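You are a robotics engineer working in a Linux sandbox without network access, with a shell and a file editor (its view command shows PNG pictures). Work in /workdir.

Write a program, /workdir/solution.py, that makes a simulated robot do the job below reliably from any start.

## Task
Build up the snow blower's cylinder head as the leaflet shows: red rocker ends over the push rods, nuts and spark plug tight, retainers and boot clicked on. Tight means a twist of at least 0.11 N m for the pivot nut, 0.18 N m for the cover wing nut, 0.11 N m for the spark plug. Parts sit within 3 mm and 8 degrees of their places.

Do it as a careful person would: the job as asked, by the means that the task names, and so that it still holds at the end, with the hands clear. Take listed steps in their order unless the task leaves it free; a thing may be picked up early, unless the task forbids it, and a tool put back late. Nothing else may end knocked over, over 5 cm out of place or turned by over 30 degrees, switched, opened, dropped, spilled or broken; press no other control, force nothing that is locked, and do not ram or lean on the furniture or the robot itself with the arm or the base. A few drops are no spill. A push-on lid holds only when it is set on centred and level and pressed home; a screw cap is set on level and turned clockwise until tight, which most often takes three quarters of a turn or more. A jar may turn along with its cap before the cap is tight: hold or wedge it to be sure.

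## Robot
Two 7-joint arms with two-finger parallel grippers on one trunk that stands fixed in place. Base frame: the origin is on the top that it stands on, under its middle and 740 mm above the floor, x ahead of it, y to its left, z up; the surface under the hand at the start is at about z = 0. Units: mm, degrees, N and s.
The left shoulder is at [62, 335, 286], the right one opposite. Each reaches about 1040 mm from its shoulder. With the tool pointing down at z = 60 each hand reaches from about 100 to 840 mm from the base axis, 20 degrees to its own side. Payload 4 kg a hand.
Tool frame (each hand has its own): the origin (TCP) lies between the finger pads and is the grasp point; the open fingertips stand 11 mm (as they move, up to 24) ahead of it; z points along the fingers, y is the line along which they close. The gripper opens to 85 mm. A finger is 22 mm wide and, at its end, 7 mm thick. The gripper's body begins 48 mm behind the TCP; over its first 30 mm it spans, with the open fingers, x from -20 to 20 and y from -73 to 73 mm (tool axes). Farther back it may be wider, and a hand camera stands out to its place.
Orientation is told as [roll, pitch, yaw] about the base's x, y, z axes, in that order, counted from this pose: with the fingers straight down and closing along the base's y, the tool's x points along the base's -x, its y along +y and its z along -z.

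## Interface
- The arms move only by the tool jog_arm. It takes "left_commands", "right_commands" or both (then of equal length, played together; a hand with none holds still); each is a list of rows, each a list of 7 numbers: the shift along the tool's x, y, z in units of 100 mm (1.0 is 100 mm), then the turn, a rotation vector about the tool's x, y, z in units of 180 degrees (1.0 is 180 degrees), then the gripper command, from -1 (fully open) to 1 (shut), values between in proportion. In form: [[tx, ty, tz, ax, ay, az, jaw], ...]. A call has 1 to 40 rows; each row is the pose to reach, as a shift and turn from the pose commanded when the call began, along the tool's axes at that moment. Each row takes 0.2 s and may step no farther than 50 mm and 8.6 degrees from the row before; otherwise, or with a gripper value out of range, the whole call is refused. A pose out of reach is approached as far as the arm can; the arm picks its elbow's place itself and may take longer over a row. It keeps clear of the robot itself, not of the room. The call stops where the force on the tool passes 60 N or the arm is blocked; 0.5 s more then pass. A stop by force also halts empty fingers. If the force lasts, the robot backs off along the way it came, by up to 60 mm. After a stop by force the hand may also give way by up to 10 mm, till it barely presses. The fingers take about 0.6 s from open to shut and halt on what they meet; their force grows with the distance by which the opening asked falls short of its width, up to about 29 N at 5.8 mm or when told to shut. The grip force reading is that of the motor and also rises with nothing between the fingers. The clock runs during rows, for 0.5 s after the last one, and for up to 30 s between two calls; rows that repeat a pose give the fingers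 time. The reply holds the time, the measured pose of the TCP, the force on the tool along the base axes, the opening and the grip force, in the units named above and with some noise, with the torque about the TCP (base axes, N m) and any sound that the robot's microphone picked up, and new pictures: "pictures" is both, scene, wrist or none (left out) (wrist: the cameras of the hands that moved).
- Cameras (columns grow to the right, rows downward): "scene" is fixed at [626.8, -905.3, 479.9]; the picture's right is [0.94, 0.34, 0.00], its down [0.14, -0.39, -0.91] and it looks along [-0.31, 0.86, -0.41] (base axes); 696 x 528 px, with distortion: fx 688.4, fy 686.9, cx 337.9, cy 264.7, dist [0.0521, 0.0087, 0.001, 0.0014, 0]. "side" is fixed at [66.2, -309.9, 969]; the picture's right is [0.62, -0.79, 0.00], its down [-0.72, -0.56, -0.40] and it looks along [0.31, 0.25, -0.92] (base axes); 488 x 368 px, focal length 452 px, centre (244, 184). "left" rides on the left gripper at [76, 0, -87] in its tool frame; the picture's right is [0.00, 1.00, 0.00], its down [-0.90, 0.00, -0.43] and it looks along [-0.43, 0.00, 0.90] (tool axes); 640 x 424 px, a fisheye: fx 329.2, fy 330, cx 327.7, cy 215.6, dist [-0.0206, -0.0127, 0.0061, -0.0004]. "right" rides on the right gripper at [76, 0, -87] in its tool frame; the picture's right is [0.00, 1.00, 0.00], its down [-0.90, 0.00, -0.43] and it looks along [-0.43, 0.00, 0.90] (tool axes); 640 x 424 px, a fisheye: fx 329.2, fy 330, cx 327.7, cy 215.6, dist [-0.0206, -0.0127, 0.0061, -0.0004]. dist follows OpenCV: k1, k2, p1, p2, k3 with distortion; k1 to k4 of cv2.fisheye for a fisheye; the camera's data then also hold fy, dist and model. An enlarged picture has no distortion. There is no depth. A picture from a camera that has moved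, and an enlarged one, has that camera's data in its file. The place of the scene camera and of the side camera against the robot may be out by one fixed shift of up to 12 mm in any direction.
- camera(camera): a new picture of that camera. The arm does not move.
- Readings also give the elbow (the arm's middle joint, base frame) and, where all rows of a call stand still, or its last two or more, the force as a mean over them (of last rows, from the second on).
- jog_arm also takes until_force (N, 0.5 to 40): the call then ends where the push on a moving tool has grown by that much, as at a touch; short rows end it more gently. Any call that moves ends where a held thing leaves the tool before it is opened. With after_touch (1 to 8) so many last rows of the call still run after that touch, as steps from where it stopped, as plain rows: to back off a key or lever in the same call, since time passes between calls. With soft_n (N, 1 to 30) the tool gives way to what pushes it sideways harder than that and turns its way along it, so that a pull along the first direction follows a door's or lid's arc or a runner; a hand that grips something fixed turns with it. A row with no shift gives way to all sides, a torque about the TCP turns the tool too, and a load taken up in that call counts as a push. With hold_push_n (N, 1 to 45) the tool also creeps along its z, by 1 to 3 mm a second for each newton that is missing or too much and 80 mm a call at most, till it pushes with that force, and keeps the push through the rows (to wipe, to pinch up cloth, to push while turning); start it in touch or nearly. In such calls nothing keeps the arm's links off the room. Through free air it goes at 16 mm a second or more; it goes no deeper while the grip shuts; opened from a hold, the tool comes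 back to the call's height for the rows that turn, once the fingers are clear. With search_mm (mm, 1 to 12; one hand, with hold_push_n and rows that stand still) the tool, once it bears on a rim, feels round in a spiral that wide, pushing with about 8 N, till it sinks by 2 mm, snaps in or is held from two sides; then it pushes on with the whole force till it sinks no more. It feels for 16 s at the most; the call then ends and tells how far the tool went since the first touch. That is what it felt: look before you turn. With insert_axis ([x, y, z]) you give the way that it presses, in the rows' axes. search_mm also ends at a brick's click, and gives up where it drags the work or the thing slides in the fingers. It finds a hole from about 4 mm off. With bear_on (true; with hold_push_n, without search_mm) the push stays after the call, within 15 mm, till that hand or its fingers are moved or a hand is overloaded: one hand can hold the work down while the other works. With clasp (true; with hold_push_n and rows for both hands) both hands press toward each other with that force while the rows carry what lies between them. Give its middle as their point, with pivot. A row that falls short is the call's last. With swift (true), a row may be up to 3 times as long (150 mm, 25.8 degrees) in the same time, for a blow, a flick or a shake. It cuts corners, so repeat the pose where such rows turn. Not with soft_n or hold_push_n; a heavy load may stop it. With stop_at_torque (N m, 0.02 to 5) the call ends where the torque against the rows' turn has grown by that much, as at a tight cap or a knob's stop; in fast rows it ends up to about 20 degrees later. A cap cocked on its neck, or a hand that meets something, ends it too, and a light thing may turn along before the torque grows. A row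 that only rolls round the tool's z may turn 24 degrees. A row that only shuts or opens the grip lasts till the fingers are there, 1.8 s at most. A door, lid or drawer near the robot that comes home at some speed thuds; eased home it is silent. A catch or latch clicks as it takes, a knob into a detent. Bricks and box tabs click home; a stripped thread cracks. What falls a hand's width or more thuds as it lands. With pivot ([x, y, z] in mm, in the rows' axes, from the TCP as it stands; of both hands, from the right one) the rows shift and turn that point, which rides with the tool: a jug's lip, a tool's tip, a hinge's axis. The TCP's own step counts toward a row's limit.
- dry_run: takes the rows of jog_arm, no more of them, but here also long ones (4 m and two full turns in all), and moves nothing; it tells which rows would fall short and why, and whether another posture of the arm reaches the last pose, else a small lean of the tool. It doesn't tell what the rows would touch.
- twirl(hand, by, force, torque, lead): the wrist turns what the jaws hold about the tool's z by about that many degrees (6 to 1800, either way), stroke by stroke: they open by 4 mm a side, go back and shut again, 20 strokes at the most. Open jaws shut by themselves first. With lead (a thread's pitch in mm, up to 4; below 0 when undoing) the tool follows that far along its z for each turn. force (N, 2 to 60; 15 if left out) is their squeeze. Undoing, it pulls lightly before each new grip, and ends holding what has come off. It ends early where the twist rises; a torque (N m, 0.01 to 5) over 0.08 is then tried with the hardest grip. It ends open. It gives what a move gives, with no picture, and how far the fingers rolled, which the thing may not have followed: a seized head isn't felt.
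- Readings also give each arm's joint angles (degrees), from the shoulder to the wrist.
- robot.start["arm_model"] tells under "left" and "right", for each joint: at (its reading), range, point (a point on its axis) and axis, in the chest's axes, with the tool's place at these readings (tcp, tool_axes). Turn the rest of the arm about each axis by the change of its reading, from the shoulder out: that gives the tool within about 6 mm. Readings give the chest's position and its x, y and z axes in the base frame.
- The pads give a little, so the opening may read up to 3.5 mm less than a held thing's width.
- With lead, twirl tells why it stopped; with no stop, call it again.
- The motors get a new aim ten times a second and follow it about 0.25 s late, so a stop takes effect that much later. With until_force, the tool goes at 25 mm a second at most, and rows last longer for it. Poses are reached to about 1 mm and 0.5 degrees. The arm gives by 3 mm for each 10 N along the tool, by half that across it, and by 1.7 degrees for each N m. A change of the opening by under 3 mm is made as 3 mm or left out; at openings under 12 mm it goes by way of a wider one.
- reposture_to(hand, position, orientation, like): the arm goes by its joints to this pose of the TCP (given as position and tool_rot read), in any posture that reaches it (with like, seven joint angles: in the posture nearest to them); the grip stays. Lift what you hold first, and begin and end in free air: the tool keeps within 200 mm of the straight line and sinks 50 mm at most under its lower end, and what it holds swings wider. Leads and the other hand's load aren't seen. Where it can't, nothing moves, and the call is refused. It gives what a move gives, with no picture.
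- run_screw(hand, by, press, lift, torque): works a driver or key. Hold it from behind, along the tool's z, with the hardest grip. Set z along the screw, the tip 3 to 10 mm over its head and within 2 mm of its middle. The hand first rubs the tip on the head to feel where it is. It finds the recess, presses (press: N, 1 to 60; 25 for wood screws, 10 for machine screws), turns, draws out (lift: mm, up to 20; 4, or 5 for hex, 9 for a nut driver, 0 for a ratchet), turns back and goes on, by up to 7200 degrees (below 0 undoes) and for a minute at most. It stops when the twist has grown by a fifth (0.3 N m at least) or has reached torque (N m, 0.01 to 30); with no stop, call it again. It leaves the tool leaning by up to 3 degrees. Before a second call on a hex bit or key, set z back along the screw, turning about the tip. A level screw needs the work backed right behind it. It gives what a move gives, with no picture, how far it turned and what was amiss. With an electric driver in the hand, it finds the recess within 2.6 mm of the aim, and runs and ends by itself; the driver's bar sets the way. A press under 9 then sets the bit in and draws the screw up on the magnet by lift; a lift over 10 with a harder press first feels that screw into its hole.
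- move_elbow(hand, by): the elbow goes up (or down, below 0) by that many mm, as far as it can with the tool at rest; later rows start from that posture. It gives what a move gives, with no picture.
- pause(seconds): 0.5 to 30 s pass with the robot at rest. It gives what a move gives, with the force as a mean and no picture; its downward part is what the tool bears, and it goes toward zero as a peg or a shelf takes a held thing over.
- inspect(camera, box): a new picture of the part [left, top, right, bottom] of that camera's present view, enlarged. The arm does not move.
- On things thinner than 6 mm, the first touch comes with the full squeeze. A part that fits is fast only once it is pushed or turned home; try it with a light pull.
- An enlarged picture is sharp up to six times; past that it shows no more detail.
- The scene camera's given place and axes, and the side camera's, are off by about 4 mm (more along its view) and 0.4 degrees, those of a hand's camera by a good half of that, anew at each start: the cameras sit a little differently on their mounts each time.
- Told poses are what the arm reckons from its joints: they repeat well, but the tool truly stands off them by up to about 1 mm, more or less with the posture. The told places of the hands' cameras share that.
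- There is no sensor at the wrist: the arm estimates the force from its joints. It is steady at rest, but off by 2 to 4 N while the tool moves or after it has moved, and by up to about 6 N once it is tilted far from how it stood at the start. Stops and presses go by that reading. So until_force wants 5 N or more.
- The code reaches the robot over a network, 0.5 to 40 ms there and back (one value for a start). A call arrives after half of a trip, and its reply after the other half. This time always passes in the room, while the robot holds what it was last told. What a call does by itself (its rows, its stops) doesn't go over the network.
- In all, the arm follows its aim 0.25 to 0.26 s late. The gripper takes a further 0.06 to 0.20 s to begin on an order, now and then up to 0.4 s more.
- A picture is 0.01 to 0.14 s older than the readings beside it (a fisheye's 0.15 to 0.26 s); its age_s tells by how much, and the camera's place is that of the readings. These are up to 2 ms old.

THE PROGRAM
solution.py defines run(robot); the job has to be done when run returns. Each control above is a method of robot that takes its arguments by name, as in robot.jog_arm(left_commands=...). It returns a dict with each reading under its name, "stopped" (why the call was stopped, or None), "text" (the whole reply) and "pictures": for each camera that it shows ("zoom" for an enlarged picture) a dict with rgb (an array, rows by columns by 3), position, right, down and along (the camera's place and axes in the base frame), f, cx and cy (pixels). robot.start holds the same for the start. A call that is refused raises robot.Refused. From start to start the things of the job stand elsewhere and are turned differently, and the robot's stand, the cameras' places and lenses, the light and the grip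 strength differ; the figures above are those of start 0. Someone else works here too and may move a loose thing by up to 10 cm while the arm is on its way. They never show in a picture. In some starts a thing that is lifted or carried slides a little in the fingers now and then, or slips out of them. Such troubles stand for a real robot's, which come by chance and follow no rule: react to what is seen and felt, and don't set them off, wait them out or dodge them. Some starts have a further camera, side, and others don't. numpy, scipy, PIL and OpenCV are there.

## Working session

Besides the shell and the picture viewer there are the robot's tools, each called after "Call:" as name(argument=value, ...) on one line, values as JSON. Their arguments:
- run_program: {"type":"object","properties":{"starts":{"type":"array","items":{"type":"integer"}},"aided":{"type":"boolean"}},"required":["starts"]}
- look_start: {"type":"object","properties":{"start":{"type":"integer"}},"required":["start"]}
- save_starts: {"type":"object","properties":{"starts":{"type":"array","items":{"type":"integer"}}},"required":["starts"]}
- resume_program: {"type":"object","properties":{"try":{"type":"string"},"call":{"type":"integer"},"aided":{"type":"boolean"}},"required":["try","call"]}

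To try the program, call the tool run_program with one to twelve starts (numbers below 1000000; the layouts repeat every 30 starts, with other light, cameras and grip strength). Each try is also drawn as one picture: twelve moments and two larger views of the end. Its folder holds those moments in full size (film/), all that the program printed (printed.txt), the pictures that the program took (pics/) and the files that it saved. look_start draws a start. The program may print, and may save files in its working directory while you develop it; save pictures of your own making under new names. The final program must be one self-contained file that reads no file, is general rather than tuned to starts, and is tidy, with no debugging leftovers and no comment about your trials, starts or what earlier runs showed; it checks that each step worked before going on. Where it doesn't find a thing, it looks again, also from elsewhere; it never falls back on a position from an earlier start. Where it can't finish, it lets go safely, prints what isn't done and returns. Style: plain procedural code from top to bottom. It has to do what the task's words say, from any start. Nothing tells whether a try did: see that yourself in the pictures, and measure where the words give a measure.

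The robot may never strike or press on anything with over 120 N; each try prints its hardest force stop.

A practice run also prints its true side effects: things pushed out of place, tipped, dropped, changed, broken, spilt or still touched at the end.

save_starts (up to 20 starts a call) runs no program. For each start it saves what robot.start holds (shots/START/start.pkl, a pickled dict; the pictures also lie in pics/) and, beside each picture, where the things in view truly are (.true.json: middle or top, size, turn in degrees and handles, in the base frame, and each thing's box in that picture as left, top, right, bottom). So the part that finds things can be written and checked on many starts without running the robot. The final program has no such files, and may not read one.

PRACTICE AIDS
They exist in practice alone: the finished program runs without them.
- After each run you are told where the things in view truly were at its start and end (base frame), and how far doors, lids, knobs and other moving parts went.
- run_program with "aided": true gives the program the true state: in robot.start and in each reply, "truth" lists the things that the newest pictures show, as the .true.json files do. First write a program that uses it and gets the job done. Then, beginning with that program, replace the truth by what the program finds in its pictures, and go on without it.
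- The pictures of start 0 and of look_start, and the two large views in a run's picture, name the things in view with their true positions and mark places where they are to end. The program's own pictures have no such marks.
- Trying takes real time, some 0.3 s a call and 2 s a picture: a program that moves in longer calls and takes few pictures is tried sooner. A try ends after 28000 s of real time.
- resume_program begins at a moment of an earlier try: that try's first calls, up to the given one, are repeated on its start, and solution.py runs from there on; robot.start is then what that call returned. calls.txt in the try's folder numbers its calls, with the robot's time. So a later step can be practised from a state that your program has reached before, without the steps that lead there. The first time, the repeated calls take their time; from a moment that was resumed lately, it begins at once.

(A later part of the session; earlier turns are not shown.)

```bash
cd /workdir; cat src/10_geometry.py src/20_models.py src/30_arms.py
```

```text
import cv2
import numpy as np
from scipy.spatial import ConvexHull, cKDTree
from scipy.spatial.transform import Rotation

# --------------------------------------------------------------------------------------
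# Geometry. Units are mm and degrees; a pose is a 4x4 matrix.
# --------------------------------------------------------------------------------------

X, Y, Z = np.eye(3)
FLIP = np.diag([1.0, -1.0, -1.0, 1.0])


def unit(v):
    v = np.asarray(v, float)
    return v / (np.linalg.norm(v, axis=-1, keepdims=True) + 1e-12)


def norm(v):
    return float(np.linalg.norm(v))


def angle(a, b):
    return float(np.degrees(np.arccos(np.clip(unit(a) @ unit(b), -1, 1))))


def wrap(degrees):
    return (degrees + 180) % 360 - 180


def turn(rotvec):
    return cv2.Rodrigues(np.radians(np.asarray(rotvec, float)))[0]


def rotvec_of(R):
    return np.degrees(Rotation.from_matrix(R[:3, :3]).as_rotvec())


def turn_between(a, b):
    axis = np.cross(a, b)
    if norm(axis) < 1e-9:
        axis = np.cross(a, X if abs(a[0]) < 0.9 else Y)
    return turn(unit(axis) * angle(a, b))


def pose(R=None, p=(0, 0, 0)):
    T = np.eye(4)
    if R is not None:
        T[:3, :3] = R[:3, :3]
    T[:3, 3] = p
    return T


def upright(x, y, z, yaw):
    return pose(turn(Z * yaw), (x, y, z))


def yaw_of(T):
    return float(np.degrees(np.arctan2(T[1, 0], T[0, 0])))


def levelled(T):
    return upright(T[0, 3], T[1, 3], 0, yaw_of(T))


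def inv(T):
    return pose(T[:3, :3].T, -T[:3, :3].T @ T[:3, 3])


def apply(T, points):
    return np.asarray(points, float) @ T[:3, :3].T + T[:3, 3]


def shifted(T, by):
    return pose(T, T[:3, 3] + by)


def nudged(T, step):
    """The pose after a shift step[:3] and a turn step[3:] about its own origin."""
    return pose(turn(step[3:]) @ T[:3, :3], T[:3, 3] + step[:3])


def step_between(A, B):
    return np.r_[B[:3, 3] - A[:3, 3], rotvec_of(B[:3, :3] @ A[:3, :3].T)]


# --------------------------------------------------------------------------------------
# Shapes are unions of convex solids, with sample points on their edges and faces.
# --------------------------------------------------------------------------------------


def solid(points, colour, traced=True):
    """The convex hull of the points. Only a traced solid's edges are sought in pictures."""
    points = np.asarray(points, float)
    hull = ConvexHull(points)
    normals = hull.equations[:, :3]
    face, corner = np.nonzero((hull.neighbors > np.arange(len(normals))[:, None])
                              & ((normals[:, None] * normals[hull.neighbors]).sum(axis=2) < 0.99999))
    edges = np.stack([points[hull.simplices[face, corner - 1]], points[hull.simplices[face, corner - 2]],
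                      normals[face], normals[hull.neighbors[face, corner]]], axis=1)
    return {"corners": points[hull.vertices], "middle": points.mean(axis=0), "faces": points[hull.simplices], "edges": edges,
            "planes": np.unique(hull.equations.round(6), axis=0), "colour": colour, "traced": traced}


def block(xs, ys, zs, colour, traced=True):
    return solid([(x, y, z) for x in xs for y in ys for z in zs], colour, traced)


def lathe(profile, colour, at=(0, 0), sides=36, phase=0, traced=True):
    """A convex solid of revolution about z; the profile lists (radius, height)."""
    a = np.radians(phase + np.arange(sides) * 360 / sides)
    return solid([(at[0] + r * np.cos(t), at[1] + r * np.sin(t), z) for r, z in profile for t in a], colour, traced)


def post(radius, z0, z1, colour, at=(0, 0), **more):
    return lathe([(radius, z0), (radius, z1)], colour, at, **more)


def inside(body, points, depth):
    within = ((points > body["corners"].min(axis=0)) & (points < body["corners"].max(axis=0))).all(axis=1)
    within[within] = (points[within] @ body["planes"][:, :3].T + body["planes"][:, 3]).max(axis=1) < -depth
    return within


def face_points(body, spacing):
    """Points spread over the faces, in strips along each triangle's longest side."""
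    found = []
    for corners in body["faces"]:
        sides = np.linalg.norm(corners - corners[[1, 2, 0]], axis=1)
        a, b, c = np.roll(corners, -sides.argmax(), axis=0)
        u = np.linspace(0, 1, int(sides.max() / spacing * 1.3) + 2)[:, None, None]
        v = np.linspace(0, 1, int(sides.min() / spacing * 1.3) + 2)[None, :, None]
        tip, near, far = (a, b, c) if sides.argmin() == (sides.argmax() + 1) % 3 else (b, a, c)
        found.append((tip + u * (near - tip + v * (far - near))).reshape(-1, 3))
    points = np.concatenate(found)
    return points[np.unique(np.round(points / spacing) @ [1, 1e3, 1e6], return_index=True)[1]]


def shape(solids, holes=(), trace_step=1.5, cloud_step=2.5):
    """Holes are (x, y, z, radius, side): round mouths that open along side * z."""
    rows = [np.zeros((0, 14))]
    for body in solids:
        if body["traced"]:
            length = np.linalg.norm(body["edges"][:, 1] - body["edges"][:, 0], axis=1)
            count = np.maximum(1, np.round(length / trace_step)).astype(int)
            a, b, n1, n2 = np.repeat(body["edges"], count, axis=0).transpose(1, 0, 2)
            share = np.concatenate([(np.arange(n) + 0.5) / n for n in count])[:, None]
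            rows.append(np.c_[a + share * (b - a), unit(b - a), n1, n2, np.repeat(np.minimum(1, length / trace_step), count),
                              np.zeros(len(a))])
    for x, y, z, radius, side in holes:
        for t in np.linspace(0, 2 * np.pi, 24, endpoint=False):
            c, s = np.cos(t), np.sin(t)
            rows.append([[x + radius * c, y + radius * s, z, -s, c, 0, 0, 0, side, 0, 0, side, 1, 1]])
    rows = np.concatenate(rows)
    cloud = np.concatenate([face_points(body, cloud_step) for body in solids])
    for body in solids:
        rows = rows[~inside(body, rows[:, :3], 0.05)]
        cloud = cloud[~inside(body, cloud, 0.05)]
    corners = np.concatenate([body["corners"] for body in solids])
    return {"solids": solids, "holes": holes, "points": rows[:, :3], "along": rows[:, 3:6], "n1": rows[:, 6:9],
            "n2": rows[:, 9:12], "weight": rows[:, 12],
            "sharp": ((rows[:, 6:9] * rows[:, 9:12]).sum(1) < 0.8) | (rows[:, 13] > 0),
            "cloud": np.concatenate([cloud, corners]), "corners": corners,
            "radius": np.linalg.norm(corners, axis=1).max()}


def hidden_by(solids, points, eye):
    """Which of the points the solids hide from the eye (all in the solids' frame)."""
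    hidden = np.zeros(len(points), bool)
    sight = unit(points - eye)
    for body in solids:
        middle = body["middle"]
        reach = np.linalg.norm(body["corners"] - middle, axis=1).max()
        near = np.flatnonzero(~hidden & (norm(middle - eye) ** 2 - (sight @ (middle - eye)) ** 2 < reach ** 2))
        if len(near):
            normals, offsets = body["planes"][:, :3], body["planes"][:, 3] + 0.08
            a, b = points[near] @ normals.T + offsets, normals @ eye + offsets
            t = a / np.where(np.abs(a - b) < 1e-9, 1e-9, a - b)
            enter = np.where(a > 0, np.where(b < 0, t, 2), 0).max(axis=1)
            leave = np.where((a <= 0) & (b > 0), t, 1).min(axis=1)
            hidden[near] = enter < leave
    return hidden


# --------------------------------------------------------------------------------------
# The things of the job. A part's origin is its middle, and its z points up once it is fitted.
# --------------------------------------------------------------------------------------

DECK = 52.0
VALVES_X = (0.0, -48.0)
VALVE_Y, ROD_Y = -30.0, 30.0
CENTRE_STUD = (-24.0, 0.0)
PLUG_HOLE = (66.0, 0.0)
STEM_TOP, SEAT, STUD_TOP, CENTRE_STUD_TOP, BOSS_TOP = 86.0, 86.9, 109.1, 144.4, 56.0


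def head_shape():
    solids = [block((-100, 100), (-75, 75), (0, 18.3), "pine"),
              block((-84, 84), (-57, 57), (18.3, DECK), "deck"),
              block((-83.8, 83.8), (-60.7, 60.7), (46.5, 48.4), "deck"),
              block((-83, 83), (-60, 60), (22, 47), "deck", False),
              post(11.5, DECK, BOSS_TOP, "deck", PLUG_HOLE),
              lathe([(3, DECK), (3, CENTRE_STUD_TOP - 1.2), (1.8, CENTRE_STUD_TOP)], "steel", CENTRE_STUD, 24)]
    holes = [(*PLUG_HOLE, BOSS_TOP, 7.2, 1)]
    for side in (-1, 1):
        solids += [post(7.4, DECK, 57.2, "dark", (70, 42 * side), sides=6, phase=30),
                   block((-70.5, 22.5), (46.6 * side, 48.5 * side), (DECK, 57.3), "deck"),
                   block((-24 + 44.6 * side, -24 + 46.5 * side), (-46.6, 46.6), (DECK, 57.3), "deck")]
    for x in VALVES_X:
        solids += [lathe([(6.7, DECK), (6.7, 59.6), (3.1, 62.2)], "brass", (x, VALVE_Y), 24),
                   lathe([(2.95, DECK), (2.95, STEM_TOP - 1), (2, STEM_TOP)], "steel", (x, VALVE_Y), 24),
                   lathe([(2.95, SEAT), (2.95, STUD_TOP - 1), (2, STUD_TOP)], "dark", (x, 0), 24),
                   block((x - 10.5, x + 10.5), (-6.65, 6.65), (DECK, SEAT), "deck"),
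                   block((x - 10.5, x - 8.7), (-6.65, 6.65), (SEAT, 92.1), "deck"),
                   block((x + 8.7, x + 10.5), (-6.65, 6.65), (SEAT, 92.1), "deck")]
        holes.append((x, ROD_Y, DECK, 3.5, 1))
    return shape(solids, holes, 2.5, 3)


def bore(radius, z0, z1):
    return [(0, 0, z0, radius, -1), (0, 0, z1, radius, 1)]


def drum(radius, half, chamfer, colour):
    return lathe([(radius - chamfer, -half), (radius, chamfer - half), (radius, half - chamfer), (radius - chamfer, half)], colour)


def make_shapes():
    wing = ((6, -7.9), (6, -1.1), (13.9, 9.1), (18.7, 8.2), (18.7, 0.7), (13, -5.9))
    wings = [solid([(side * x, y, z) for x, z in wing for y in (-2, 2)], "steel") for side in (-1, 1)]
    nose = solid([(x, y, z) for x in (-5, 5)
                  for y, z in ((-11.9, -6.5), (-11.9, 4.4), (-29.1, 0.4), (-36, -2.5), (-36, -6.5))], "dark")
    tail = solid([(side * (6 - cut), y, z) for side in (-1, 1) for cut, z in ((1.5, -6.5), (0, -5), (0, 0), (1.5, 1.55))
                  for y in (11.9, 36 - cut)], "dark")
    ribs = [block((-38, 38), (y - 1.2, y + 1.2), (26.3, 27.6), "orange") for y in (-42, -34, -26, 26, 34, 42)]
    return {
        "head": head_shape(),
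        "spring": shape([post(10.05, -10.5, 10.5, "dark")], bore(7.35, -10.5, 10.5)),
        "retainer": shape([drum(10.95, 3.9, 0.55, "gold")], bore(4.85, -3.9, 3.9)),
        "rod": shape([lathe([(1.5, -33.2), (3, -31.7), (3, 31.7), (1.5, 33.2)], "steel", sides=24)]),
        "rocker": shape([block((-6.85, 6.85), (-11.9, 11.9), (-6.5, 4.45), "dark"), tail, nose,
                         post(4.65, 1.55, 6, "red", (0, 30), sides=6, phase=30)], bore(3.7, -6.5, 4.45)),
        "nut": shape([post(8.25, -6.3, 6.3, "steel")], [(0, 0, -6.3, 4.3, -1), (0, 0, 6.3, 3.4, 1)]),
        "plug": shape([lathe([(5.3, -29.8), (6.75, -28.35), (6.75, -16.8)], "dark"),
                       post(11.5, -16.8, -5.9, "steel", sides=6, phase=30), lathe([(6, -5.9), (6, 20.7), (4.5, 22.2)], "white"),
                       lathe([(3, 22.2), (3, 29.2), (2.4, 29.8)], "steel", sides=24)]),
        "cover": shape([block((-50.9, 50.9), (-52.9, 52.9), (-39.3, 26.3), "orange"), post(14.8, 26.3, 39.3, "orange"), *ribs],
                       [(0, 0, 39.3, 3.75, 1)], 3, 4),
        "wing nut": shape([post(8, -9.1, 1.1, "steel"), *wings], bore(3.4, -9.1, 1.1)),
        "boot": shape([lathe([(10, -20), (10, 16.9), (7, 20)], "dark")], [(0, 0, -20, 6.85, -1)]),
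        "small board": shape([block((-99.7, 99.7), (-84.7, 84.7), (0, 11.7), "board"),
                              *[post(10.5, 11.7, 31.6, "pine", (x, 60)) for x in (-80, 80)],
                              *[post(5.6, 11.7, 19.8, "pine", (x, -62.4)) for x in (-27, 27)]], (), 3, 3),
        "large board": shape([block((-109.7, 109.7), (-84.7, 84.7), (0, 11.7), "board"),
                              post(14.2, 11.7, 23, "pine", (-68.5, 60)), post(4.5, 11.7, 20.7, "pine", (-68.5, 0))], (), 3, 3),
        "leaflet": shape([solid([(x, y + t, z) for x in (-210, 210) for y, z in ((0, 0), (140, 264)) for t in (0, 4)],
                                "paper")], (), 8, 10),
        "trunk": shape([post(52, 0, 45, "robot", traced=False), post(48, 45, 64, "robot", traced=False),
                        post(34, 64, 86, "robot", traced=False), block((-115, 70), (-28, 28), (84, 105), "robot", False),
                        solid([(x + 18 * np.cos(t), 18 * np.sin(t), z) for x, z in ((0, 105), (-110, 750))
                               for t in np.arange(12) * np.pi / 6], "robot", False)], (), 3, 5),
        "arm base": shape([post(58, 0, 345, "robot", sides=16, traced=False)], (), 3, 8),
    }


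SHAPES = make_shapes()


def fingertip(gap):
    """How far the fingertips stand ahead of the TCP at this opening."""
    return float(np.sqrt(57.5 ** 2 - (gap / 2 - 5.7) ** 2) - 33)


def finger_solids(narrow, wide):
    """The room that the fingers take up between two openings."""
    solids = []
    inner, outer, tip, back = narrow / 2, wide / 2, fingertip(narrow), fingertip(wide)
    for side in (-1, 1):
        for section in ([(11, inner, tip), (11, outer + 7.5, tip), (11, inner, back - 42), (11, outer + 7.5, back - 42)],
                        [(8, outer + 6, tip - 3), (8, outer + 13, tip - 3), (13.5, outer + 6, back - 40),
                         (13.5, outer + 27, back - 40)],
                        [(19.5, inner, tip - 41.5), (19.5, outer + 14, tip - 41.5), (19.5, outer + 33, tip - 46),
                         (19.5, max(63, outer + 33), -58), (19.5, 70, -98), (19.5, 5, -98)]):
            solids.append(solid([(s * x, side * y, z) for x, y, z in section for s in (-1, 1)], "robot", False))
    return solids


PALM = [block((-20, 20), (-36, 36), (-80, -52), "robot", False),
        lathe([(30, -78), (39, -95), (39, -140)], "robot", sides=12, traced=False),
        solid([(x, y, z) for x, z in ((35, -122), (60, -98), (88, -88), (101, -116), (40, -142)) for y in (-16, 16)],
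              "robot", False),
        block((-68, -35), (-16, 16), (-136, -87), "robot", False),
        block((0, 76), (-49, 49), (-182, -140), "robot", False),
        post(49, -360, -140, "robot", sides=12, traced=False)]


# --------------------------------------------------------------------------------------
# What is known during a run
# --------------------------------------------------------------------------------------

HANDS = ("left", "right")
OPEN = 85.3
DOWN = np.diag([-1.0, 1.0, -1.0])    # the tool's axes with the fingers straight down
state = {}      # the robot, its latest reading, each hand's commanded opening, the bench's axes
things = {}     # name -> {"kind", "pose"} for everything that has been located


class Trouble(Exception):
    """A step did not work as planned."""


def control(name, **arguments):
    reply = getattr(state["robot"], name)(**arguments)
    if "right_position" in reply:
        state["reading"] = reply
    heard = " ".join(line for line in reply["text"].split("\n") if line.startswith("heard"))
    state["clicked"] |= "snap" in heard or "click" in heard
    return reply
< truncated lines 319-448 >
...ard the wall, or the shoulder has wound up."""
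    T, _, points = joint_chain(hand, joints)
    drift = norm(points[3] - arm_line(hand, T[:3, 3], T[:3, 2])[0])
    return drift > (35 if elbow_room(hand, joints) < 40 else 110) or max(abs(joints[0]), abs(joints[2])) > 140


def hull_of(solids):
    return {"planes": np.concatenate([body["planes"] for body in solids]).astype(np.float32),
            "starts": np.cumsum([0] + [len(body["planes"]) for body in solids[:-1]]),
            "corners": np.concatenate([body["corners"] for body in solids])}


PALM_HULL = hull_of(PALM)
FINGER_HULLS = {}


def finger_hull(narrow, wide):
    key = (round(narrow), round(wide))
    if key not in FINGER_HULLS:
        FINGER_HULLS[key] = hull_of(finger_solids(*key))
    return FINGER_HULLS[key]


def hull_distance(hull, points):
    """A lower bound of the distance from the points to the hull, in its own frame (30 at most)."""
    near = points[((points > hull["corners"].min(axis=0) - 30) & (points < hull["corners"].max(axis=0) + 30)).all(axis=1)]
    if not len(near):
        return 30.0
    heights = hull["planes"][:, :3] @ near.T.astype(np.float32) + hull["planes"][:, 3:]
    return min(30.0, min(float(part.max(axis=0).min()) for part in np.split(heights, hull["starts"][1:])))


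def obstacles(but=(), around=None, radius=420):
    cloud = np.concatenate([apply(thing["pose"], SHAPES[thing["kind"]]["cloud"])
                            for name, thing in things.items() if name not in but])
    return cloud if around is None else cloud[np.linalg.norm(cloud - around, axis=1) < radius]


def finger_clearance(T, narrow, wide, cloud):
    hull = finger_hull(narrow, wide)
    return min(apply(T, hull["corners"])[:, 2].min(), hull_distance(hull, apply(inv(T), cloud)))


def palm_clearance(T, cloud):
    return min(apply(T, PALM_HULL["corners"])[:, 2].min(), hull_distance(PALM_HULL, apply(inv(T), cloud)))


def room_round(T, gap, load, cloud):
    """The clearance of the hand and of a load that hangs this far below the TCP."""
    return min(palm_clearance(T, cloud), finger_clearance(T, gap, gap, cloud),
               finger_clearance(shifted(T, -Z * load), gap, gap, cloud))


def arm_points(hand, T):
    elbow, wrist = arm_line(hand, T[:3, 3], T[:3, 2])
    return np.concatenate([np.linspace(shoulder(hand), elbow, 5)[2:], np.linspace(elbow, wrist, 6),
                           np.linspace(wrist, T[:3, 3] - 50 * T[:3, 2], 5)])


def wall_clearance(hand, T):
    if "bench" not in state:
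        return 100.0
    corners = np.concatenate([PALM_HULL["corners"], finger_hull(OPEN, OPEN)["corners"]])
    return min(wall_room(arm_points(hand, T)) - 60, wall_room(apply(T, corners)))


def arm_clearance(hand, T):
    """How far the arm's links stay from the back wall, the trunk's pole and the other arm."""
    pole = np.linspace((0, 0, 105), (-110, 0, 750), 14)
    links = arm_points(hand, T)[:-2, None]
    return min(wall_clearance(hand, T), np.linalg.norm(links - pole, axis=2).min() - 72,
               np.linalg.norm(links - state["idle"][other(hand)], axis=2).min() - 120)


def note_idle(hand):
    """Notes where this arm stands while the other one works."""
    state["idle"][hand] = np.concatenate([np.linspace(shoulder(hand), state["reading"][hand + "_elbow"], 8),
                                          arm_points(hand, tool_pose(hand))[3:]])


def pose_is_free(hand, T, cloud, gap=OPEN, margin=12):
    return (arm_clearance(hand, T) > 0 and palm_clearance(T, cloud) > margin
            and finger_clearance(T, gap, gap, cloud) > margin)


def among(T, poses, shift, twist):
    return any(norm(T[:3, 3] - A[:3, 3]) < shift and norm(step_between(T, A)[3:]) < twist for A in poses)


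# --------------------------------------------------------------------------------------
# Moving
# --------------------------------------------------------------------------------------

CRUISE = 185    # the height at which a hand and its load clear everything on the bench
ROLL_STEP = 12  # the roll a row that the last joint can follow by itself


def jaw_of(hand):
    return float(np.clip(1 - 2 * state["opening"][hand] / OPEN, -1, 1))


def rows_for(hand, path):
    to_tool = inv(tool_pose(hand))
    return [[*map(float, np.r_[(to_tool @ T)[:3, 3] / 100, rotvec_of(to_tool @ T) / 180]), jaw_of(hand)] for T in path]


def follow(hand, path, **options):
    """Runs through the poses, one a row. Tells whether the hand got to the end."""
    size = 25 if len(path) > 36 else 36
    for first in range(0, len(path), size):
        part = path[first:first + size]
        part = straight(tool_pose(hand), part[0], 48)[:-1] + part
        reply = control("jog_arm", **{hand + "_commands": rows_for(hand, part)}, **options)
        short = norm(tool_pose(hand)[:3, 3] - part[-1][:3, 3]) > 10 or "out of reach" in reply["text"]
        if reply["stopped"] or short:
            return False
    return True


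def straight(A, B, stride=45.0):
    step = step_between(A, B)
    n = int(max(1, np.ceil(norm(step[:3]) / stride), np.ceil(norm(step[3:]) / 8.2)))
    return [nudged(A, step * (i + 1) / n) for i in range(n)]


def glide(hand, T, stride=45.0, rest=0, **options):
    return follow(hand, straight(tool_pose(hand), T, stride) + [T] * rest, **options)


def set_opening(hand, gap):
    state["opening"][hand] = gap
    follow(hand, [tool_pose(hand)])


def sweep(hand, A, B, via=()):
    """Poses from A to B through the points via, with the wrist rolling the way that its joint allows."""
    roll_a, roll_b = roll_of(hand, A), roll_of(hand, B)
    if abs(roll_a) > 120:
        last_joint = posture(hand)[6] * (1 if hand == "right" else -1)
        roll_a = last_joint + wrap(roll_a - last_joint)
    knots = np.array([A[:3, 3], *via, B[:3, 3]])
    marks = np.r_[0, np.cumsum(np.linalg.norm(np.diff(knots, axis=0), axis=1) + 1e-3)]
    n = int(max(1, marks[-1] / 43, abs(roll_b - roll_a) / ROLL_STEP))
    while True:
        path = [rolled(hand, np.array([np.interp(t * marks[-1], marks, knots[:, i]) for i in range(3)]),
                       unit((1 - t) * A[:3, 2] + t * B[:3, 2]), (1 - t) * roll_a + t * roll_b)
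                for t in np.linspace(0, 1, n + 1)]
        steps = np.array([step_between(a, b) for a, b in zip(path, path[1:])])
        excess = max(np.linalg.norm(steps[:, :3], axis=1).max() / 45, np.linalg.norm(steps[:, 3:], axis=1).max() / 7.8)
        if excess <= 1 or n > 150:
            return path[1:] if excess <= 1 else []
        n = max(n + 1, int(n * min(excess, 1.5)))


def crossing(hand, start, goal, load):
    """The freest way over the things on the bench, and its margin. The load hangs that far below the TCP."""
    cloud = obstacles(but=[state["held"][hand]])[::3]
    gap = max(state["opening"][hand], finger_gap(hand))
    outward = unit(((start[:3, 3] + goal[:3, 3]) / 2 - shoulder(hand)) * [1, 1, 0])
    ends = min(10, reach_margin(hand, start), reach_margin(hand, goal))
    walls = min(5, arm_clearance(hand, start), arm_clearance(hand, goal))
    best, best_margin = [], -np.inf
    for height in (0, CRUISE + load, CRUISE + load + 60):
        A, B = [T if T[2, 3] >= height else shifted(T, Z * (height - T[2, 3])) for T in (start, goal)]
        for bulge in (0, 80, 160):
            across = sweep(hand, A, B, [(A[:3, 3] + B[:3, 3]) / 2 + outward * bulge] if bulge else ())
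            margin = min([min(reach_margin(hand, T) - ends + 8, arm_clearance(hand, T) - walls + 3,
                              3 * (norm(T[:3, 3] - WRIST * T[:3, 2] - shoulder(hand)) - FOLDED),
                              room_round(T, gap, load, cloud) - 15) for T in across], default=-np.inf)
            if margin > best_margin:
                best_margin = margin
                best = (straight(start, A) if A is not start else []) + across + (straight(B, goal) if B is not goal else [])
            if margin >= 0:
                return best, margin
    return best, best_margin


def route(hand, goal, load):
    """A free way to the goal, if need be by way of a place high in front of the arm. Empty if there is none."""
    start = tool_pose(hand)
    path, margin = crossing(hand, start, goal, load)
    for yaw in range(-75, 76, 25) if margin < -4 else ():
        hub = rolled(hand, shoulder(hand) + 380 * turn(Z * yaw) @ X + 20 * Z, -Z, roll_of(hand, goal) / 2)
        if arm_clearance(hand, hub) > 0 and margin < -4:
            (there, first), (on, second) = crossing(hand, start, hub, load), crossing(hand, hub, goal, load)
            if min(first, second) > margin:
                path, margin = there + on, min(first, second)
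    return path + [goal] if margin >= -12 else []


def posture_is_free(hand, joints, load, cloud):
    T = joint_chain(hand, joints)[0]
    return (room_round(T, max(state["opening"][hand], finger_gap(hand)), load, cloud) > 14 and wall_clearance(hand, T) > -5
            and elbow_room(hand, joints) > min(0, elbow_room(hand, posture(hand))))


def can_straighten(hand, joints, load):
    """Whether the arm can go from these joint angles to its best posture, with the tool swinging freely meanwhile."""
    T = joint_chain(hand, joints)[0]
    goal = best_posture(hand, T)
    if np.abs(goal - joints)[:3].max() < 12 or np.abs(goal).max() > 160:
        return False
    cloud = obstacles([state["held"][hand]], T[:3, 3])[::3]
    for between in np.linspace(joints, goal, 10)[1:-1]:
        off = (joint_chain(hand, between)[0] - T)[:3, 3]
        if norm(off) > 120 or off[2] < -35 or not posture_is_free(hand, between, load, cloud):
            return False
    return True


def reposture(hand, T, joints):
    log("reposture", hand, posture(hand).round(), joints.round())
    reply = control("reposture_to", hand=hand, position=T[:3, 3].tolist(), like=joints.tolist(),
                    orientation=Rotation.from_matrix(T[:3, :3] @ DOWN).as_euler("xyz", degrees=True).tolist())
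    if reply["stopped"]:
        raise Trouble("the %s hand was stopped on its way" % hand)


def arrive(hand, path):
    """Follows the path through free air. Tells whether the arm's joints allowed that."""
    there = follow(hand, path + path[-1:])
    if not there and state["reading"]["stopped"]:
        raise Trouble("the %s hand was stopped on its way" % hand)
    return there


def drive(hand, path, load):
    """Follows a long path, with halts to straighten the arm before it gets strained. Tells whether it got to the end."""
    for _ in range(4):
        postures = postures_along(hand, path, posture(hand))
        first = next((row for row, joints in enumerate(postures) if is_strained(hand, joints)), None)
        rows = [] if first is None else [*range(first - 1, -1, -1), *range(first, len(postures))]
        halt = next((row for row in rows if can_straighten(hand, postures[row], load)), None)
        if halt is None:
            break
        if not arrive(hand, path[:halt]):
            return False
        path = path[halt:]
        try:
            reposture(hand, tool_pose(hand), best_posture(hand, tool_pose(hand)))
        except state["robot"].Refused:
            control("move_elbow", hand=hand, by=300)
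    return can_follow(hand, path, posture(hand)) and arrive(hand, path)


def swing(hand, goal, load):
    """Takes the hand to the goal by its joints, high over the bench. This also undoes a wound-up wrist."""
    here, above = [shifted(T, Z * max(0, CRUISE + load + 15 - T[2, 3])) for T in (tool_pose(hand), goal)]
    arrive(hand, straight(tool_pose(hand), here))
    start, end = posture(hand), postures_along(hand, [goal] * 3 + straight(goal, above) + [above], best_posture(hand, goal))[-1]
    ready, lift = best_posture(hand, ready_pose(hand)), np.array([0, -15, 0, -25, 0, 0, 0])
    cloud = obstacles([state["held"][hand]])[::3]
    log("SWING", hand, start.round(), end.round())
    ways = ([], [start + lift, end + lift], [ready], [start + lift, ready + lift, end + lift])
    for stops in ways if among(joint_chain(hand, end)[0], [above], 15, 6) else ():
        legs = list(zip([start, *stops], [*stops, end]))
        if all(posture_is_free(hand, joints, load, cloud) and arm_clearance(hand, joint_chain(hand, joints)[0]) > -10
               for a, b in legs for joints in np.linspace(a, b, int(np.abs(b - a).max() / 5) + 3)[1:-1]):
            for a, b in legs:
                for joints in np.linspace(a, b, int(np.abs(b - a)[:6].max() / 60) + 2)[1:]:
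                    reposture(hand, above if np.allclose(joints, end) else joint_chain(hand, joints)[0], joints)
            if arrive(hand, straight(above, goal)):
                return
            break
    raise Trouble("there is no free way for the %s hand" % hand)


def go(hand, path, goal, load=0):
    if not (path and drive(hand, path, load)):
        swing(hand, goal, load)


def travel(hand, goal, load=0, opening=None):
    """Takes the hand to the goal by a free way. The fingers narrow to the opening as it sets out, or widen at the goal."""
    path = route(hand, goal, load)
    if opening is not None:
        state["opening"][hand] = min(opening, state["opening"][hand])
    go(hand, path, goal, load)
    if opening is not None and opening > state["opening"][hand]:
        set_opening(hand, opening)


def ready_pose(hand):
    """A pose high over the bench, close to the arm's own base and clear of the wall."""
    cloud = obstacles()[::5]
    poses = [rolled(hand, shoulder(hand) + 330 * turn(Z * yaw) @ X + 40 * Z, -Z, 0) for yaw in range(-25, -85, -8)]
    return max(poses, key=lambda T: min(wall_clearance(hand, T), finger_clearance(T, OPEN, OPEN, cloud), 25))


def park(hand):
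    """Raises the arm out of the other one's way."""
    if not state["parked"][hand]:
        ready = ready_pose(hand)
        travel(hand, ready)
        away = state["bench"][:3, 0] if hand == "right" else unit((ready[:3, 3] - shoulder(hand)) * [1, 1, 0])
        raised = rolled(hand, shoulder(hand) + 500 * away + 610 * Z, away, 0)
        go(hand, sweep(hand, tool_pose(hand), raised), raised)
        state["parked"][hand] = True
        note_idle(hand)


def activate(hand):
    park(other(hand))
    if state["parked"][hand]:
        go(hand, sweep(hand, tool_pose(hand), ready_pose(hand)), ready_pose(hand))
        state["parked"][hand] = False
    state["hand"] = hand


def begin(robot):
    state.clear()
    things.clear()
    state.update(robot=robot, reading=robot.start, opening={hand: OPEN for hand in HANDS},
                 held={hand: None for hand in HANDS}, parked={hand: False for hand in HANDS},
                 lens=robot.start["pictures"], mount={hand: np.zeros(6) for hand in HANDS}, hand="right", idle={},
                 clicked=False, lost={}, shunned=[], mistaken=[])
    state["arm model"] = robot.start["arm_model"]
    things["trunk"] = {"kind": "trunk", "pose": np.eye(4)}
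    for hand in HANDS:
        note_idle(hand)
        things[hand + " base"] = {"kind": "arm base", "pose": pose(None, shoulder(hand) * [1, 1, 0])}
```

```bash
cd /workdir; sed -n 24,160p src/30_arms.py
```

```text
    return reply


def tool_pose(hand):
    reading = state["reading"]
    R = Rotation.from_euler("xyz", reading[hand + "_tool_rot"], degrees=True).as_matrix()
    return pose(R @ DOWN, reading[hand + "_position"])


def finger_gap(hand):
    return state["reading"][hand + "_finger_gap"]


def tool_force(hand):
    return np.array(state["reading"][hand + "_contact_force"], float)


def other(hand):
    return HANDS[hand == "left"]


# --------------------------------------------------------------------------------------
# Reach and clearance
# --------------------------------------------------------------------------------------

UPPER_ARM, FOREARM, WRIST = 421.0, 314.5, 309.5
FOLDED = 247        # the nearest that the wrist comes to the shoulder
BACK_WALL = 265     # the bench's post stands this far behind the small parts board
JOINT_LIMITS = np.array([174, 125, 174, 145, 174, 116, 174])


def shoulder(hand):
    return np.array([60.0, 330.0 if hand == "left" else -330.0, 286.0])


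def arm_line(hand, position, axis):
    """Elbow and wrist for a TCP position and tool axis, with the elbow as high as it goes."""
    wrist = position - WRIST * axis
    span = np.clip(norm(wrist - shoulder(hand)), 120, UPPER_ARM + FOREARM - 1)
    out = unit(wrist - shoulder(hand))
    along = (span ** 2 + UPPER_ARM ** 2 - FOREARM ** 2) / (2 * span)
    return shoulder(hand) + along * out + np.sqrt(UPPER_ARM ** 2 - along ** 2) * unit(Z - out * out[2]), wrist


def forearm(hand, position, axis):
    """The forearm's direction, taken to lean outward a little even where it hangs straight down."""
    elbow, wrist = arm_line(hand, position, axis)
    along, outward = unit(wrist - elbow), unit((wrist - shoulder(hand)) * [1, 1, 0])
    return unit(along + outward * max(0, 0.5 - along @ outward))


def rolled(hand, position, axis, roll):
    """The tool pose at which the last joint stands at about this angle."""
    y = unit(np.cross(axis, forearm(hand, position, axis)))
    R = np.column_stack([np.cross(y, axis), y, axis])
    return pose(R @ turn(-Z * roll), position)


def roll_of(hand, T):
    R = rolled(hand, T[:3, 3], T[:3, 2], 0)[:3, :3].T @ T[:3, :3]
    return -yaw_of(R)


def reach_margin(hand, T):
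    """Roughly how many degrees the arm stays inside its limits at this tool pose."""
    out = T[:3, 3] - WRIST * T[:3, 2] - shoulder(hand)
    bend = angle(forearm(hand, T[:3, 3], T[:3, 2]), T[:3, 2])
    return min((norm(out) - FOLDED) / 2, (718 - norm(out)) / 2, (norm(out[:2]) - 90) / 3, 114 - bend, bend - 15,
               163 - abs(roll_of(hand, T)))


def joint_chain(hand, joints):
    """The tool's pose at these joint angles, and for each joint its axis and a point on it."""
    model = state["arm model"][hand]
    T, axes, points = pose(None, state["reading"]["chest position"]), [], []
    for joint, at, axis, point in zip(joints, model["at"], model["axis"], model["point"]):
        axes.append(T[:3, :3] @ axis)
        points.append(apply(T, point))
        R = turn(np.array(axis) * (joint - at))
        T = T @ pose(R, point - R @ point)
    return T @ pose(np.transpose(model["tool_axes"]), model["tcp"]), np.array(axes), np.array(points)


def best_posture(hand, T):
    """The joint angles for this tool pose with the elbow as high as it goes."""
    side = 1 if hand == "right" else -1
    elbow, wrist = arm_line(hand, T[:3, 3], T[:3, 2])
    heading = np.degrees(np.arctan2(*(wrist - shoulder(hand))[1::-1]))
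    lean = np.degrees(np.arctan2(*((elbow - shoulder(hand)) @ turn(Z * heading))[::2]))
    bend = angle(elbow - shoulder(hand), wrist - elbow)
    R = turn(Y * -(lean + bend)) @ turn(Z * -heading) @ T[:3, :3]
    twist = np.degrees(np.arctan2(R[1, 2], R[0, 2]))
    pitch = angle(R[:, 2], Z)
    roll = yaw_of(turn(Y * -pitch) @ turn(Z * -twist) @ R) - 180
    return np.array([side * heading, lean, 0, bend, -side * twist, pitch, -side * wrap(roll)])


def posture(hand):
    return np.array(state["reading"][hand + "_joint angles"], float)


def postures_along(hand, path, start):
    """The joint angles at the start and after each row. The arm moves its joints as little as it can, so its elbow drifts."""
    postures = [np.clip(start, -JOINT_LIMITS, JOINT_LIMITS)]
    for T in path:
        here, axes, points = joint_chain(hand, postures[-1])
        slopes = np.c_[np.radians(np.cross(axes, here[:3, 3] - points)), axes].T
        joints = postures[-1] + np.linalg.pinv(slopes, 0.002) @ step_between(here, T)
        beyond = joints - np.clip(joints, -JOINT_LIMITS, JOINT_LIMITS)
        if beyond.any():
            joints += np.linalg.pinv(slopes * (beyond == 0), 0.01) @ slopes @ beyond
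        postures.append(np.clip(joints, -JOINT_LIMITS, JOINT_LIMITS))
    return postures


def can_follow(hand, path, start):
    return all(among(joint_chain(hand, joints)[0], [T], 20, 6) for joints, T in zip(postures_along(hand, path, start)[1:], path))


def wall_room(points):
    """How far the points stay in front of the post, and of the back board that shows to its left."""
    x, y, _ = apply(inv(state["bench"]), points).T
    return (BACK_WALL + np.clip(-200 - x, 0, 130) - y).min()


def elbow_room(hand, joints):
    return wall_room(joint_chain(hand, joints)[2][3]) - 50


def is_strained(hand, joints):
    """Whether the elbow has drifted far or toward the wall, or the shoulder has wound up."""
    T, _, points = joint_chain(hand, joints)
    drift = norm(points[3] - arm_line(hand, T[:3, 3], T[:3, 2])[0])
    return drift > (35 if elbow_room(hand, joints) < 40 else 110) or max(abs(joints[0]), abs(joints[2])) > 140


def hull_of(solids):
```

```bash
cd /workdir; cat src/60_planning.py
```

```text
# --------------------------------------------------------------------------------------
# Planning a move: a grasp, and where the part goes with it (to its seat, or down again on the bench)
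# --------------------------------------------------------------------------------------

ROUND = ("spring", "retainer", "rod", "nut", "plug", "boot")
REVERSIBLE = ("spring", "rod")

# Where the pads may bear: the closing axis (None: any across z), the width, the two ends of the
# line of contact, and whether the part can be fitted in that grip.
GRIPS = {
    "spring": [(None, 20, -10 * Z, 10 * Z, True), (Z, 22, -8 * X, 8 * X, False), (Z, 22, -8 * Y, 8 * Y, False)],
    "retainer": [(None, 22, -3.5 * Z, 3.5 * Z, True), (Z, 8, -9 * X, 9 * X, False), (Z, 8, -9 * Y, 9 * Y, False)],
    "rod": [(None, 6, 12 * Z, 31 * Z, True), (None, 6, -12 * Z, -31 * Z, True), (None, 6, -10 * Z, 10 * Z, False),
            (Z, 66.4, -2 * X, 2 * X, False)],
    "rocker": [(X, 12, (0, 19, -2.5), (0, 35, -2.5), True), (X, 10, (0, -19, -3.5), (0, -35, -4.5), True),
               (X, 13.7, (0, -11, -1), (0, 11, -1), False), (Z, 11, (0, -11, -1), (0, 11, -1), False),
               (Y, 72, (-4.5, 0, -4.2), (4.5, 0, -4.2), False)],
    "nut": [(None, 16.6, -6 * Z, 6 * Z, True), (Z, 13, -7 * X, 7 * X, False), (Z, 13, -7 * Y, 7 * Y, False)],
    "plug": [(None, 12, -3 * Z, 20 * Z, True), (Z, 59.6, -2.4 * X, 2.4 * X, False), (Z, 59.6, -2.4 * Y, 2.4 * Y, False)],
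    "cover": [(None, 29.6, 28 * Z, 39 * Z, True)],
    "wing nut": [(Y, 16, -8.5 * Z, 0.5 * Z, True), (X, 37.4, 1 * Z, 8 * Z, True),
                 (Y, 4, (15, 0, -1), (15, 0, 8), False), (Y, 4, (-15, 0, -1), (-15, 0, 8), False)],
    "boot": [(None, 20, -8 * Z, 16 * Z, True)],
}
LEAN = {"retainer": 35, "nut": 24, "spring": 14, "rocker": 20, "wing nut": 10}   # a part rights itself from this lean
FIT_TILT = {"rod": 50}     # how far the tool may stand off the part's axis while the part is fitted
PAD_PLACES = np.array([(across, depth) for across in (0, -4, 4, -8, 8) for depth in (-6, -3, -1.5, 0, 1.5, 3, 5, 8)])
KNOWN_GRASPS = {}


def closing_axes(axis, P):
    """The directions in the part's frame along which the fingers might close."""
    if axis is not None:
        return [axis, -axis]
    level = np.cross(P[2, :3], Z)
    level = unit(level) if norm(level) > 0.15 else X
    return [turn(Z * azimuth) @ level for azimuth in range(0, 360, 15)]


def grasps(kind, P):
    """Grasps of a part at the pose P, the firmest first. Their pose is the tool's, in the part's frame."""
    key = (kind, *P[2].round(3))
    if key not in KNOWN_GRASPS:
        KNOWN_GRASPS[key] = sorted(list_grasps(kind, P), key=lambda grasp: -grasp["merit"])
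    return KNOWN_GRASPS[key]


def list_grasps(kind, P):
    found = []
    for axis, width, one_end, other_end, fits in GRIPS[kind]:
        line = np.linspace(one_end, other_end, 21)
        tips = np.array([(x, y * (width / 2 + 13), fingertip(width)) for x in (-11, 11) for y in (-1, 1)])
        for y in closing_axes(axis, P):
            if abs(y @ P[2, :3]) > 0.72:
                continue
            down = -Z if abs(y[2]) < 0.5 else unit(y * (y @ P[2, :3]) - P[2, :3])
            for swing in np.arange(-180, 180, 7.5):
                z = turn(y * swing) @ down
                tilt = angle(z, -P[2, :3])
                if tilt > 57:
                    continue
                R = np.column_stack([np.cross(y, z), y, z])
                middles = np.c_[PAD_PLACES[:, 0], 0 * PAD_PLACES[:, 0], fingertip(width) - PAD_PLACES[:, 1]]
                on_pad = middles[:, None] + (line - line[10]) @ R
                covered = ((np.abs(on_pad[..., 0]) < 10.5) & (on_pad[..., 2] < fingertip(width) - 0.8)).mean(axis=1)
                length = covered * norm(line[-1] - line[0])
                origins = line[10] - middles @ R.T
                low = apply(P, origins)[:, 2] + (tips @ R.T @ P[2, :3]).min()
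                family = (width, *line[10], *np.round(R, 2).ravel())
                for i in np.flatnonzero((length > 3.9) & (low > 0.9)):
                    merit = (min(length[i], 11) * 0.5 + 2 * covered[i] - 0.2 * abs(PAD_PLACES[i, 0]) - (tilt / 30) ** 2
                             - 4 * abs(y @ P[2, :3]) - 0.05 * abs(PAD_PLACES[i, 1] - 3))
                    found.append({"pose": pose(R, origins[i]), "width": width, "fits": fits, "merit": merit,
                                  "family": family, "off axis": angle(z, -Z)})
    return found


def access(hand, T, width, cloud, sideways=True, spare=(12, 7)):
    """How the hand gets to the pose T from above: the room there, the fingers' opening and the poses on the way down."""
    near = cloud[np.linalg.norm(cloud - T[:3, 3], axis=1) < 125]
    room, opening = max([(min(finger_clearance(T, width, opening, near), 4) + 0.1 * (opening - width), opening)
                         for opening in np.minimum(OPEN, np.add(width, spare)).tolist()])
    room -= 0.1 * (opening - width)
    if room < 0.8 or palm_clearance(T, cloud) < 6:
        return None
    for back in (0, 50, 110) if sideways and T[2, 2] > -0.98 else (0,):
        raised = shifted(T, Z * 12)
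        turn_up = shifted(raised, -T[:3, 2] * back)
        way = straight(T, raised, 6) + straight(raised, turn_up, 17)
        way += straight(turn_up, shifted(turn_up, Z * max(20, CRUISE - turn_up[2, 3])), 20)
        if all(finger_clearance(A, width, opening, cloud) > min(room - 0.3, 3) and palm_clearance(A, cloud) > 6
               and reach_margin(hand, A) > -2 for A in way) and can_follow(hand, [T] + way, best_posture(hand, T)):
            return {"room": room, "opening": opening,
                    "way": [shifted(turn_up, Z * max(0, 33 - back)), raised, T]}
    return None


def within_reach(hand, T):
    if reach_margin(hand, T) < 3 or arm_clearance(hand, T) < 0:
        return False
    joints = best_posture(hand, T)
    return elbow_room(hand, joints) > 65 and (joints[5] < 28 or abs(joints[6]) < 160)


def awkwardness(hand, T):
    """How near the arm comes to its limits at this pose; 0 at best."""
    return (abs(roll_of(hand, T)) / 150 + max(0, 20 - reach_margin(hand, T)) / 12
            + np.maximum(0, np.abs(best_posture(hand, T))[[0, 3, 4, 6]] - (100, 130, 100, 125)) @ (1 / 25, 1 / 12, 1 / 30, 1 / 25))


def seat_for(hand, name, grasp, seats):
    """The best way to bring the part to one of its seats in this grasp."""
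    kind = things[name]["kind"]
    flip = FLIP if kind in REVERSIBLE and grasp["pose"][2, 2] > 0 else np.eye(4)
    if not grasp["fits"] or angle((flip @ grasp["pose"])[:3, 2], -Z) > FIT_TILT.get(kind, 0) + 0.5:
        return None
    cloud = obstacles([name], seats[0][:3, 3], 260)
    options = []
    for seat in seats:
        T = seat @ flip @ grasp["pose"]
        if within_reach(hand, T) and finger_clearance(T, grasp["width"], grasp["width"] + 7, cloud) > 0.8:
            options.append((min(finger_clearance(T, grasp["width"], grasp["width"] + 12, cloud), 5)
                            - 1.6 * awkwardness(hand, T), seat @ flip, T))
    for _, seat, T in sorted(options, key=lambda option: -option[0]):
        entry = access(hand, T, grasp["width"], cloud, sideways=False)
        if entry:
            return {**entry, "pose": seat, "seated": True}
    return None


def openness(name, points, overhang=False):
    """For places on the bench: the height of the surface, the room round them, and how good they are for this part.

    With overhang, only places just inside a board's edge count, where a lying rod's end can be taken at a slant."""
    cloud = obstacles([name])
    level, room = np.zeros(len(points)), cKDTree(cloud[cloud[:, 2] > 14, :2]).query(points[:, :2])[0]
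    beyond = np.min([(np.abs(apply(inv(things[board]["pose"]), points)[:, :2]) - SHAPES[board]["corners"][:, :2].max(axis=0))
                     .max(axis=1) for board in WOODEN], axis=0)
    level[beyond < 0] = 11.8
    room = room * (np.abs(beyond + 12) < 2) if overhang else np.minimum(room, np.where(beyond < 0, -2.2 * beyond, beyond + 5))
    low_parts = [thing["pose"][:2, 3] for other_name, thing in things.items() if other_name not in (name, *WOODEN)]
    room = np.minimum(room, cKDTree(low_parts).query(points[:, :2])[0] - 10)
    tall = cKDTree(cloud[cloud[:, 2] > 85, :2]).query(points[:, :2])[0]
    return level, room, np.minimum(room, 65) + np.minimum(tall, 170) / 4


def free_spots(name, overhang=False):
    """Open, level places on the bench or the boards where the part can be set down, the best first."""
    step = 4 if overhang else 20
    grid = apply(state["bench"], [(x, y, 0) for x in range(-130, 620, step) for y in range(-190, 130, step)])
    grid[:, 2], room, merit = openness(name, grid, overhang)
    spots = []
    for i in np.argsort(np.linalg.norm(grid - things[name]["pose"][:3, 3], axis=1) / 15 - merit):
        if room[i] > max(34, SHAPES[things[name]["kind"]]["radius"] + 8) and all(norm(grid[i] - spot) > 70 for spot in spots):
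            spots.append(grid[i])
    return spots[:7]


def rests_for(kind, grasp, moves):
    """Poses over the origin in which the part can be let go from this grasp, each with the pose it then settles in.

    Each of the moves that are to follow, bar the last, can turn the part by a quarter."""
    z = grasp["pose"][:3, 2]
    ups = [Z, -Z] if kind in REVERSIBLE or moves > 2 and kind not in ("plug", "cover") else [Z]
    if moves > 1 or kind == "rod":
        ups += {"rocker": [X, -X], "wing nut": [Y, -Y], "cover": []}.get(kind, [unit(-z * (1, 1, 0))] if abs(z[2]) < 0.99 else [])
    rests = []
    for up in ups:
        if kind == "rod" and abs(up[2]) > 0.5 or angle(up, -z) > 57 + LEAN.get(kind, 0):
            continue
        lean = min(LEAN.get(kind, 0) if abs(up[2]) > 0.5 else 10, max(0, angle(up, -z) - 30)) * (kind in LEAN)
        held, settled = [pose(turn_between(u, Z)) for u in (turn(unit(np.cross(up, -z)) * lean) @ up, up)]
        held, settled = [shifted(P, -Z * lowest(kind, P)) for P in (held, settled)]
        low = apply(held @ grasp["pose"], finger_hull(grasp["width"], grasp["width"] + 7)["corners"])[:, 2].min()
        if 1.3 - low < (5 if kind == "rocker" else 2.5 if kind in LEAN else 0.3) and angle(up, -z) - lean < 57.5:
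            rests.append((shifted(held, Z * max(0, 1.3 - low)), settled))
    return rests


def rest_for(hand, name, grasp, seats, moves, memo):
    """A way to set the part down from this grasp, so that this many more moves bring it to its seat."""
    kind, G = things[name]["kind"], grasp["pose"]
    for held, settled in rests_for(kind, grasp, moves):
        places = [(number, upright(*spot, yaw)) for number, (spot, _) in enumerate(memo["spots"]) for yaw in range(0, 360, 20)]
        places = [(awkwardness(hand, place @ held @ G) + 0.2 * number, number, place) for number, place in places
                  if within_reach(hand, place @ held @ G)]
        for _, number, place in sorted(places, key=lambda option: option[0]):
            P = place @ settled
            key = (number, moves, *np.round(P[:3, 2] * 2), *np.round(P[:3, 1] * 2 * (kind not in ROUND)))
            entry = (memo.get(key, True) and memo["tries"] > 0
                     and access(hand, place @ held @ G, grasp["width"], memo["spots"][number][1]))
            if entry and key not in memo:
                memo[key] = any(move_by(either, name, P, seats, moves, memo, 1) for either in (hand, other(hand)))
                memo["tries"] -= not memo[key]
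            if entry and memo[key]:
                return {**entry, "pose": place @ held, "settled": P, "seated": False}
    return None


def move_by(hand, name, P, seats, moves, memo, choices=6):
    """The first of this many moves that bring the part from the pose P to its seat."""
    kind = things[name]["kind"]
    cloud = obstacles([name], P[:3, 3])
    own = SHAPES[kind]["cloud"]
    best, tried = {"merit": -np.inf}, {}
    for grasp in grasps(kind, P):
        G, width = grasp["pose"], grasp["width"]
        if grasp["merit"] + 3.3 < best["merit"] or choices == 0:
            break
        off_axis = min(grasp["off axis"], 180 - grasp["off axis"]) if kind in REVERSIBLE else grasp["off axis"]
        if moves == 1 and (not grasp["fits"] or off_axis > FIT_TILT.get(kind, 0) + 0.5) or tried.get(grasp["family"], 0) > 3:
            continue
        if moves > 1 and not rests_for(kind, grasp, moves - 1) or among(P @ G, things[name]["failed"], 12, 20):
            continue
        if grasp["family"] not in tried:
            tried[grasp["family"]] = 0 if within_reach(hand, P @ G) and palm_clearance(P @ G, cloud) > 0 else 9
        merit = grasp["merit"] - awkwardness(hand, P @ G)
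        pick = tried[grasp["family"]] < 9 and merit + 3.3 > best["merit"] and access(hand, P @ G, width, cloud)
        if not pick or hull_distance(finger_hull(pick["opening"], pick["opening"]), apply(inv(G), own)) < 1.5:
            continue
        merit += min(pick["room"], 3.5)
        if merit <= best["merit"]:
            continue
        place = seat_for(hand, name, grasp, seats) if moves == 1 else rest_for(hand, name, grasp, seats, moves - 1, memo)
        tried[grasp["family"]] += 1
        if place:
            choices -= 1
            best = max(best, {"hand": hand, "grasp": grasp, "pick": pick, "place": place, "moves": moves,
                              "merit": merit - awkwardness(hand, place["way"][-1])}, key=lambda move: move["merit"])
    return best if "hand" in best else None


def plan_move(name, seats, hands):
    memo = {"spots": [(spot, obstacles([name], spot)) for spot in free_spots(name, things[name]["kind"] == "rod")]}
    for moves in (1, 2, 3, 4):
        plans = []
        for hand in hands:
            if plans and max(awkwardness(hands[0], plans[0][end]["way"][-1]) for end in ("pick", "place")) < 2.5:
                break
            memo["tries"] = 25
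            plans += filter(None, [move_by(hand, name, things[name]["pose"], seats, moves, memo)])
        if plans:
            return max(plans, key=lambda plan: plan["merit"])
    return None


# --------------------------------------------------------------------------------------
# Planning a push, for a part that lies where no grasp will do
# --------------------------------------------------------------------------------------

PUSH_GAP = 6


def push_ends(name):
    """The shifts along the bench that are free and take the part to a more open place, the best first."""
    T, kind = things[name]["pose"], things[name]["kind"]
    points = apply(T, SHAPES[kind]["cloud"][::3])
    bodies = [(body, inv(thing["pose"])) for other_name, thing in things.items() for body in SHAPES[thing["kind"]]["solids"]
              if other_name != name and norm(thing["pose"][:3, 3] - T[:3, 3]) < SHAPES[thing["kind"]]["radius"] + 110]
    shifts = []
    for heading in range(0, 360, 15):
        for length in range(10, 71, 10):
            shift = length * turn(Z * heading) @ X
            if any(inside(body, apply(to_body, points + shift), 2.5).any() for body, to_body in bodies):
                break
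            shifts += [shift] * (length > 10)
    merit = openness(name, T[:3, 3] + np.array([0 * X, *shifts]))[2]
    return [shifts[i] for i in np.argsort(-merit[1:]) if merit[1 + i] > merit[0] + 3]


def push_start(name, R, direction, height):
    """The tool pose with the fingertips at this height just behind the part, if it stands that high."""
    points = apply(things[name]["pose"], SHAPES[things[name]["kind"]]["cloud"])
    if points[:, 2].max() < height + 4.5 or points[:, 2].min() > height:
        return None
    hull = finger_hull(PUSH_GAP, PUSH_GAP)
    corners = hull["corners"] @ R.T
    nose = corners[corners[:, 2] < corners[:, 2].min() + 4].mean(axis=0)
    T = pose(R, (points[points[:, 2] > height + 2].mean(axis=0) - nose) * (1, 1, 0) + Z * (height - corners[:, 2].min()))
    while hull_distance(hull, apply(inv(T), points)) < 3:
        T = shifted(T, -1.5 * direction)
    return T


def plan_push(name, hands):
    """A push with the fingertips, as the hand, its way to the start and its pose at the end."""
    middle = things[name]["pose"][:3, 3]
    others, everything = obstacles([name], middle), obstacles((), middle)
    turns = [turn(Z * yaw) @ turn(Y * tilt) @ turn(Z * spin) @ DOWN for tilt in (0, 25, 45)
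             for yaw in range(0, 360, 30 if tilt else 15) for spin in ((0, 90, 180, 270) if tilt else (0,))]
    stances = [(hand, R, awkwardness(hand, T) + angle(R[:, 2], -Z) / 25) for hand in hands for R in turns
               for T in [pose(R, middle - R[:, 2] * 20)] if within_reach(hand, T) and palm_clearance(T, others) > -12]
    for shift in push_ends(name):
        direction = unit(shift)
        for hand, R, _ in sorted(stances, key=lambda stance: stance[2] - 3 * min(0, stance[1][:, 2] @ direction)):
            square = max(abs(R[:, 0] @ direction), abs(R[:, 1] @ direction), R[:, 2] @ direction + 0.3) > 0.9
            for start in [push_start(name, R, direction, height) for height in (2.5, 14.3)] if square else ():
                if start is None or not within_reach(hand, start) or among(start, things[name]["failed"], 12, 20):
                    continue
                end = shifted(start, shift + 3 * direction)
                entry = (within_reach(hand, end) and access(hand, start, PUSH_GAP, everything, spare=(0,))
                         and all(room_round(T, PUSH_GAP, 0, others) > 1.2 and palm_clearance(T, others) > 6
                                 for T in straight(start, end, 8))
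                         and access(hand, end, PUSH_GAP, others, spare=(0,)))
                if entry:
                    return hand, access(hand, start, PUSH_GAP, everything, spare=(0,))["way"], end
    return None
```

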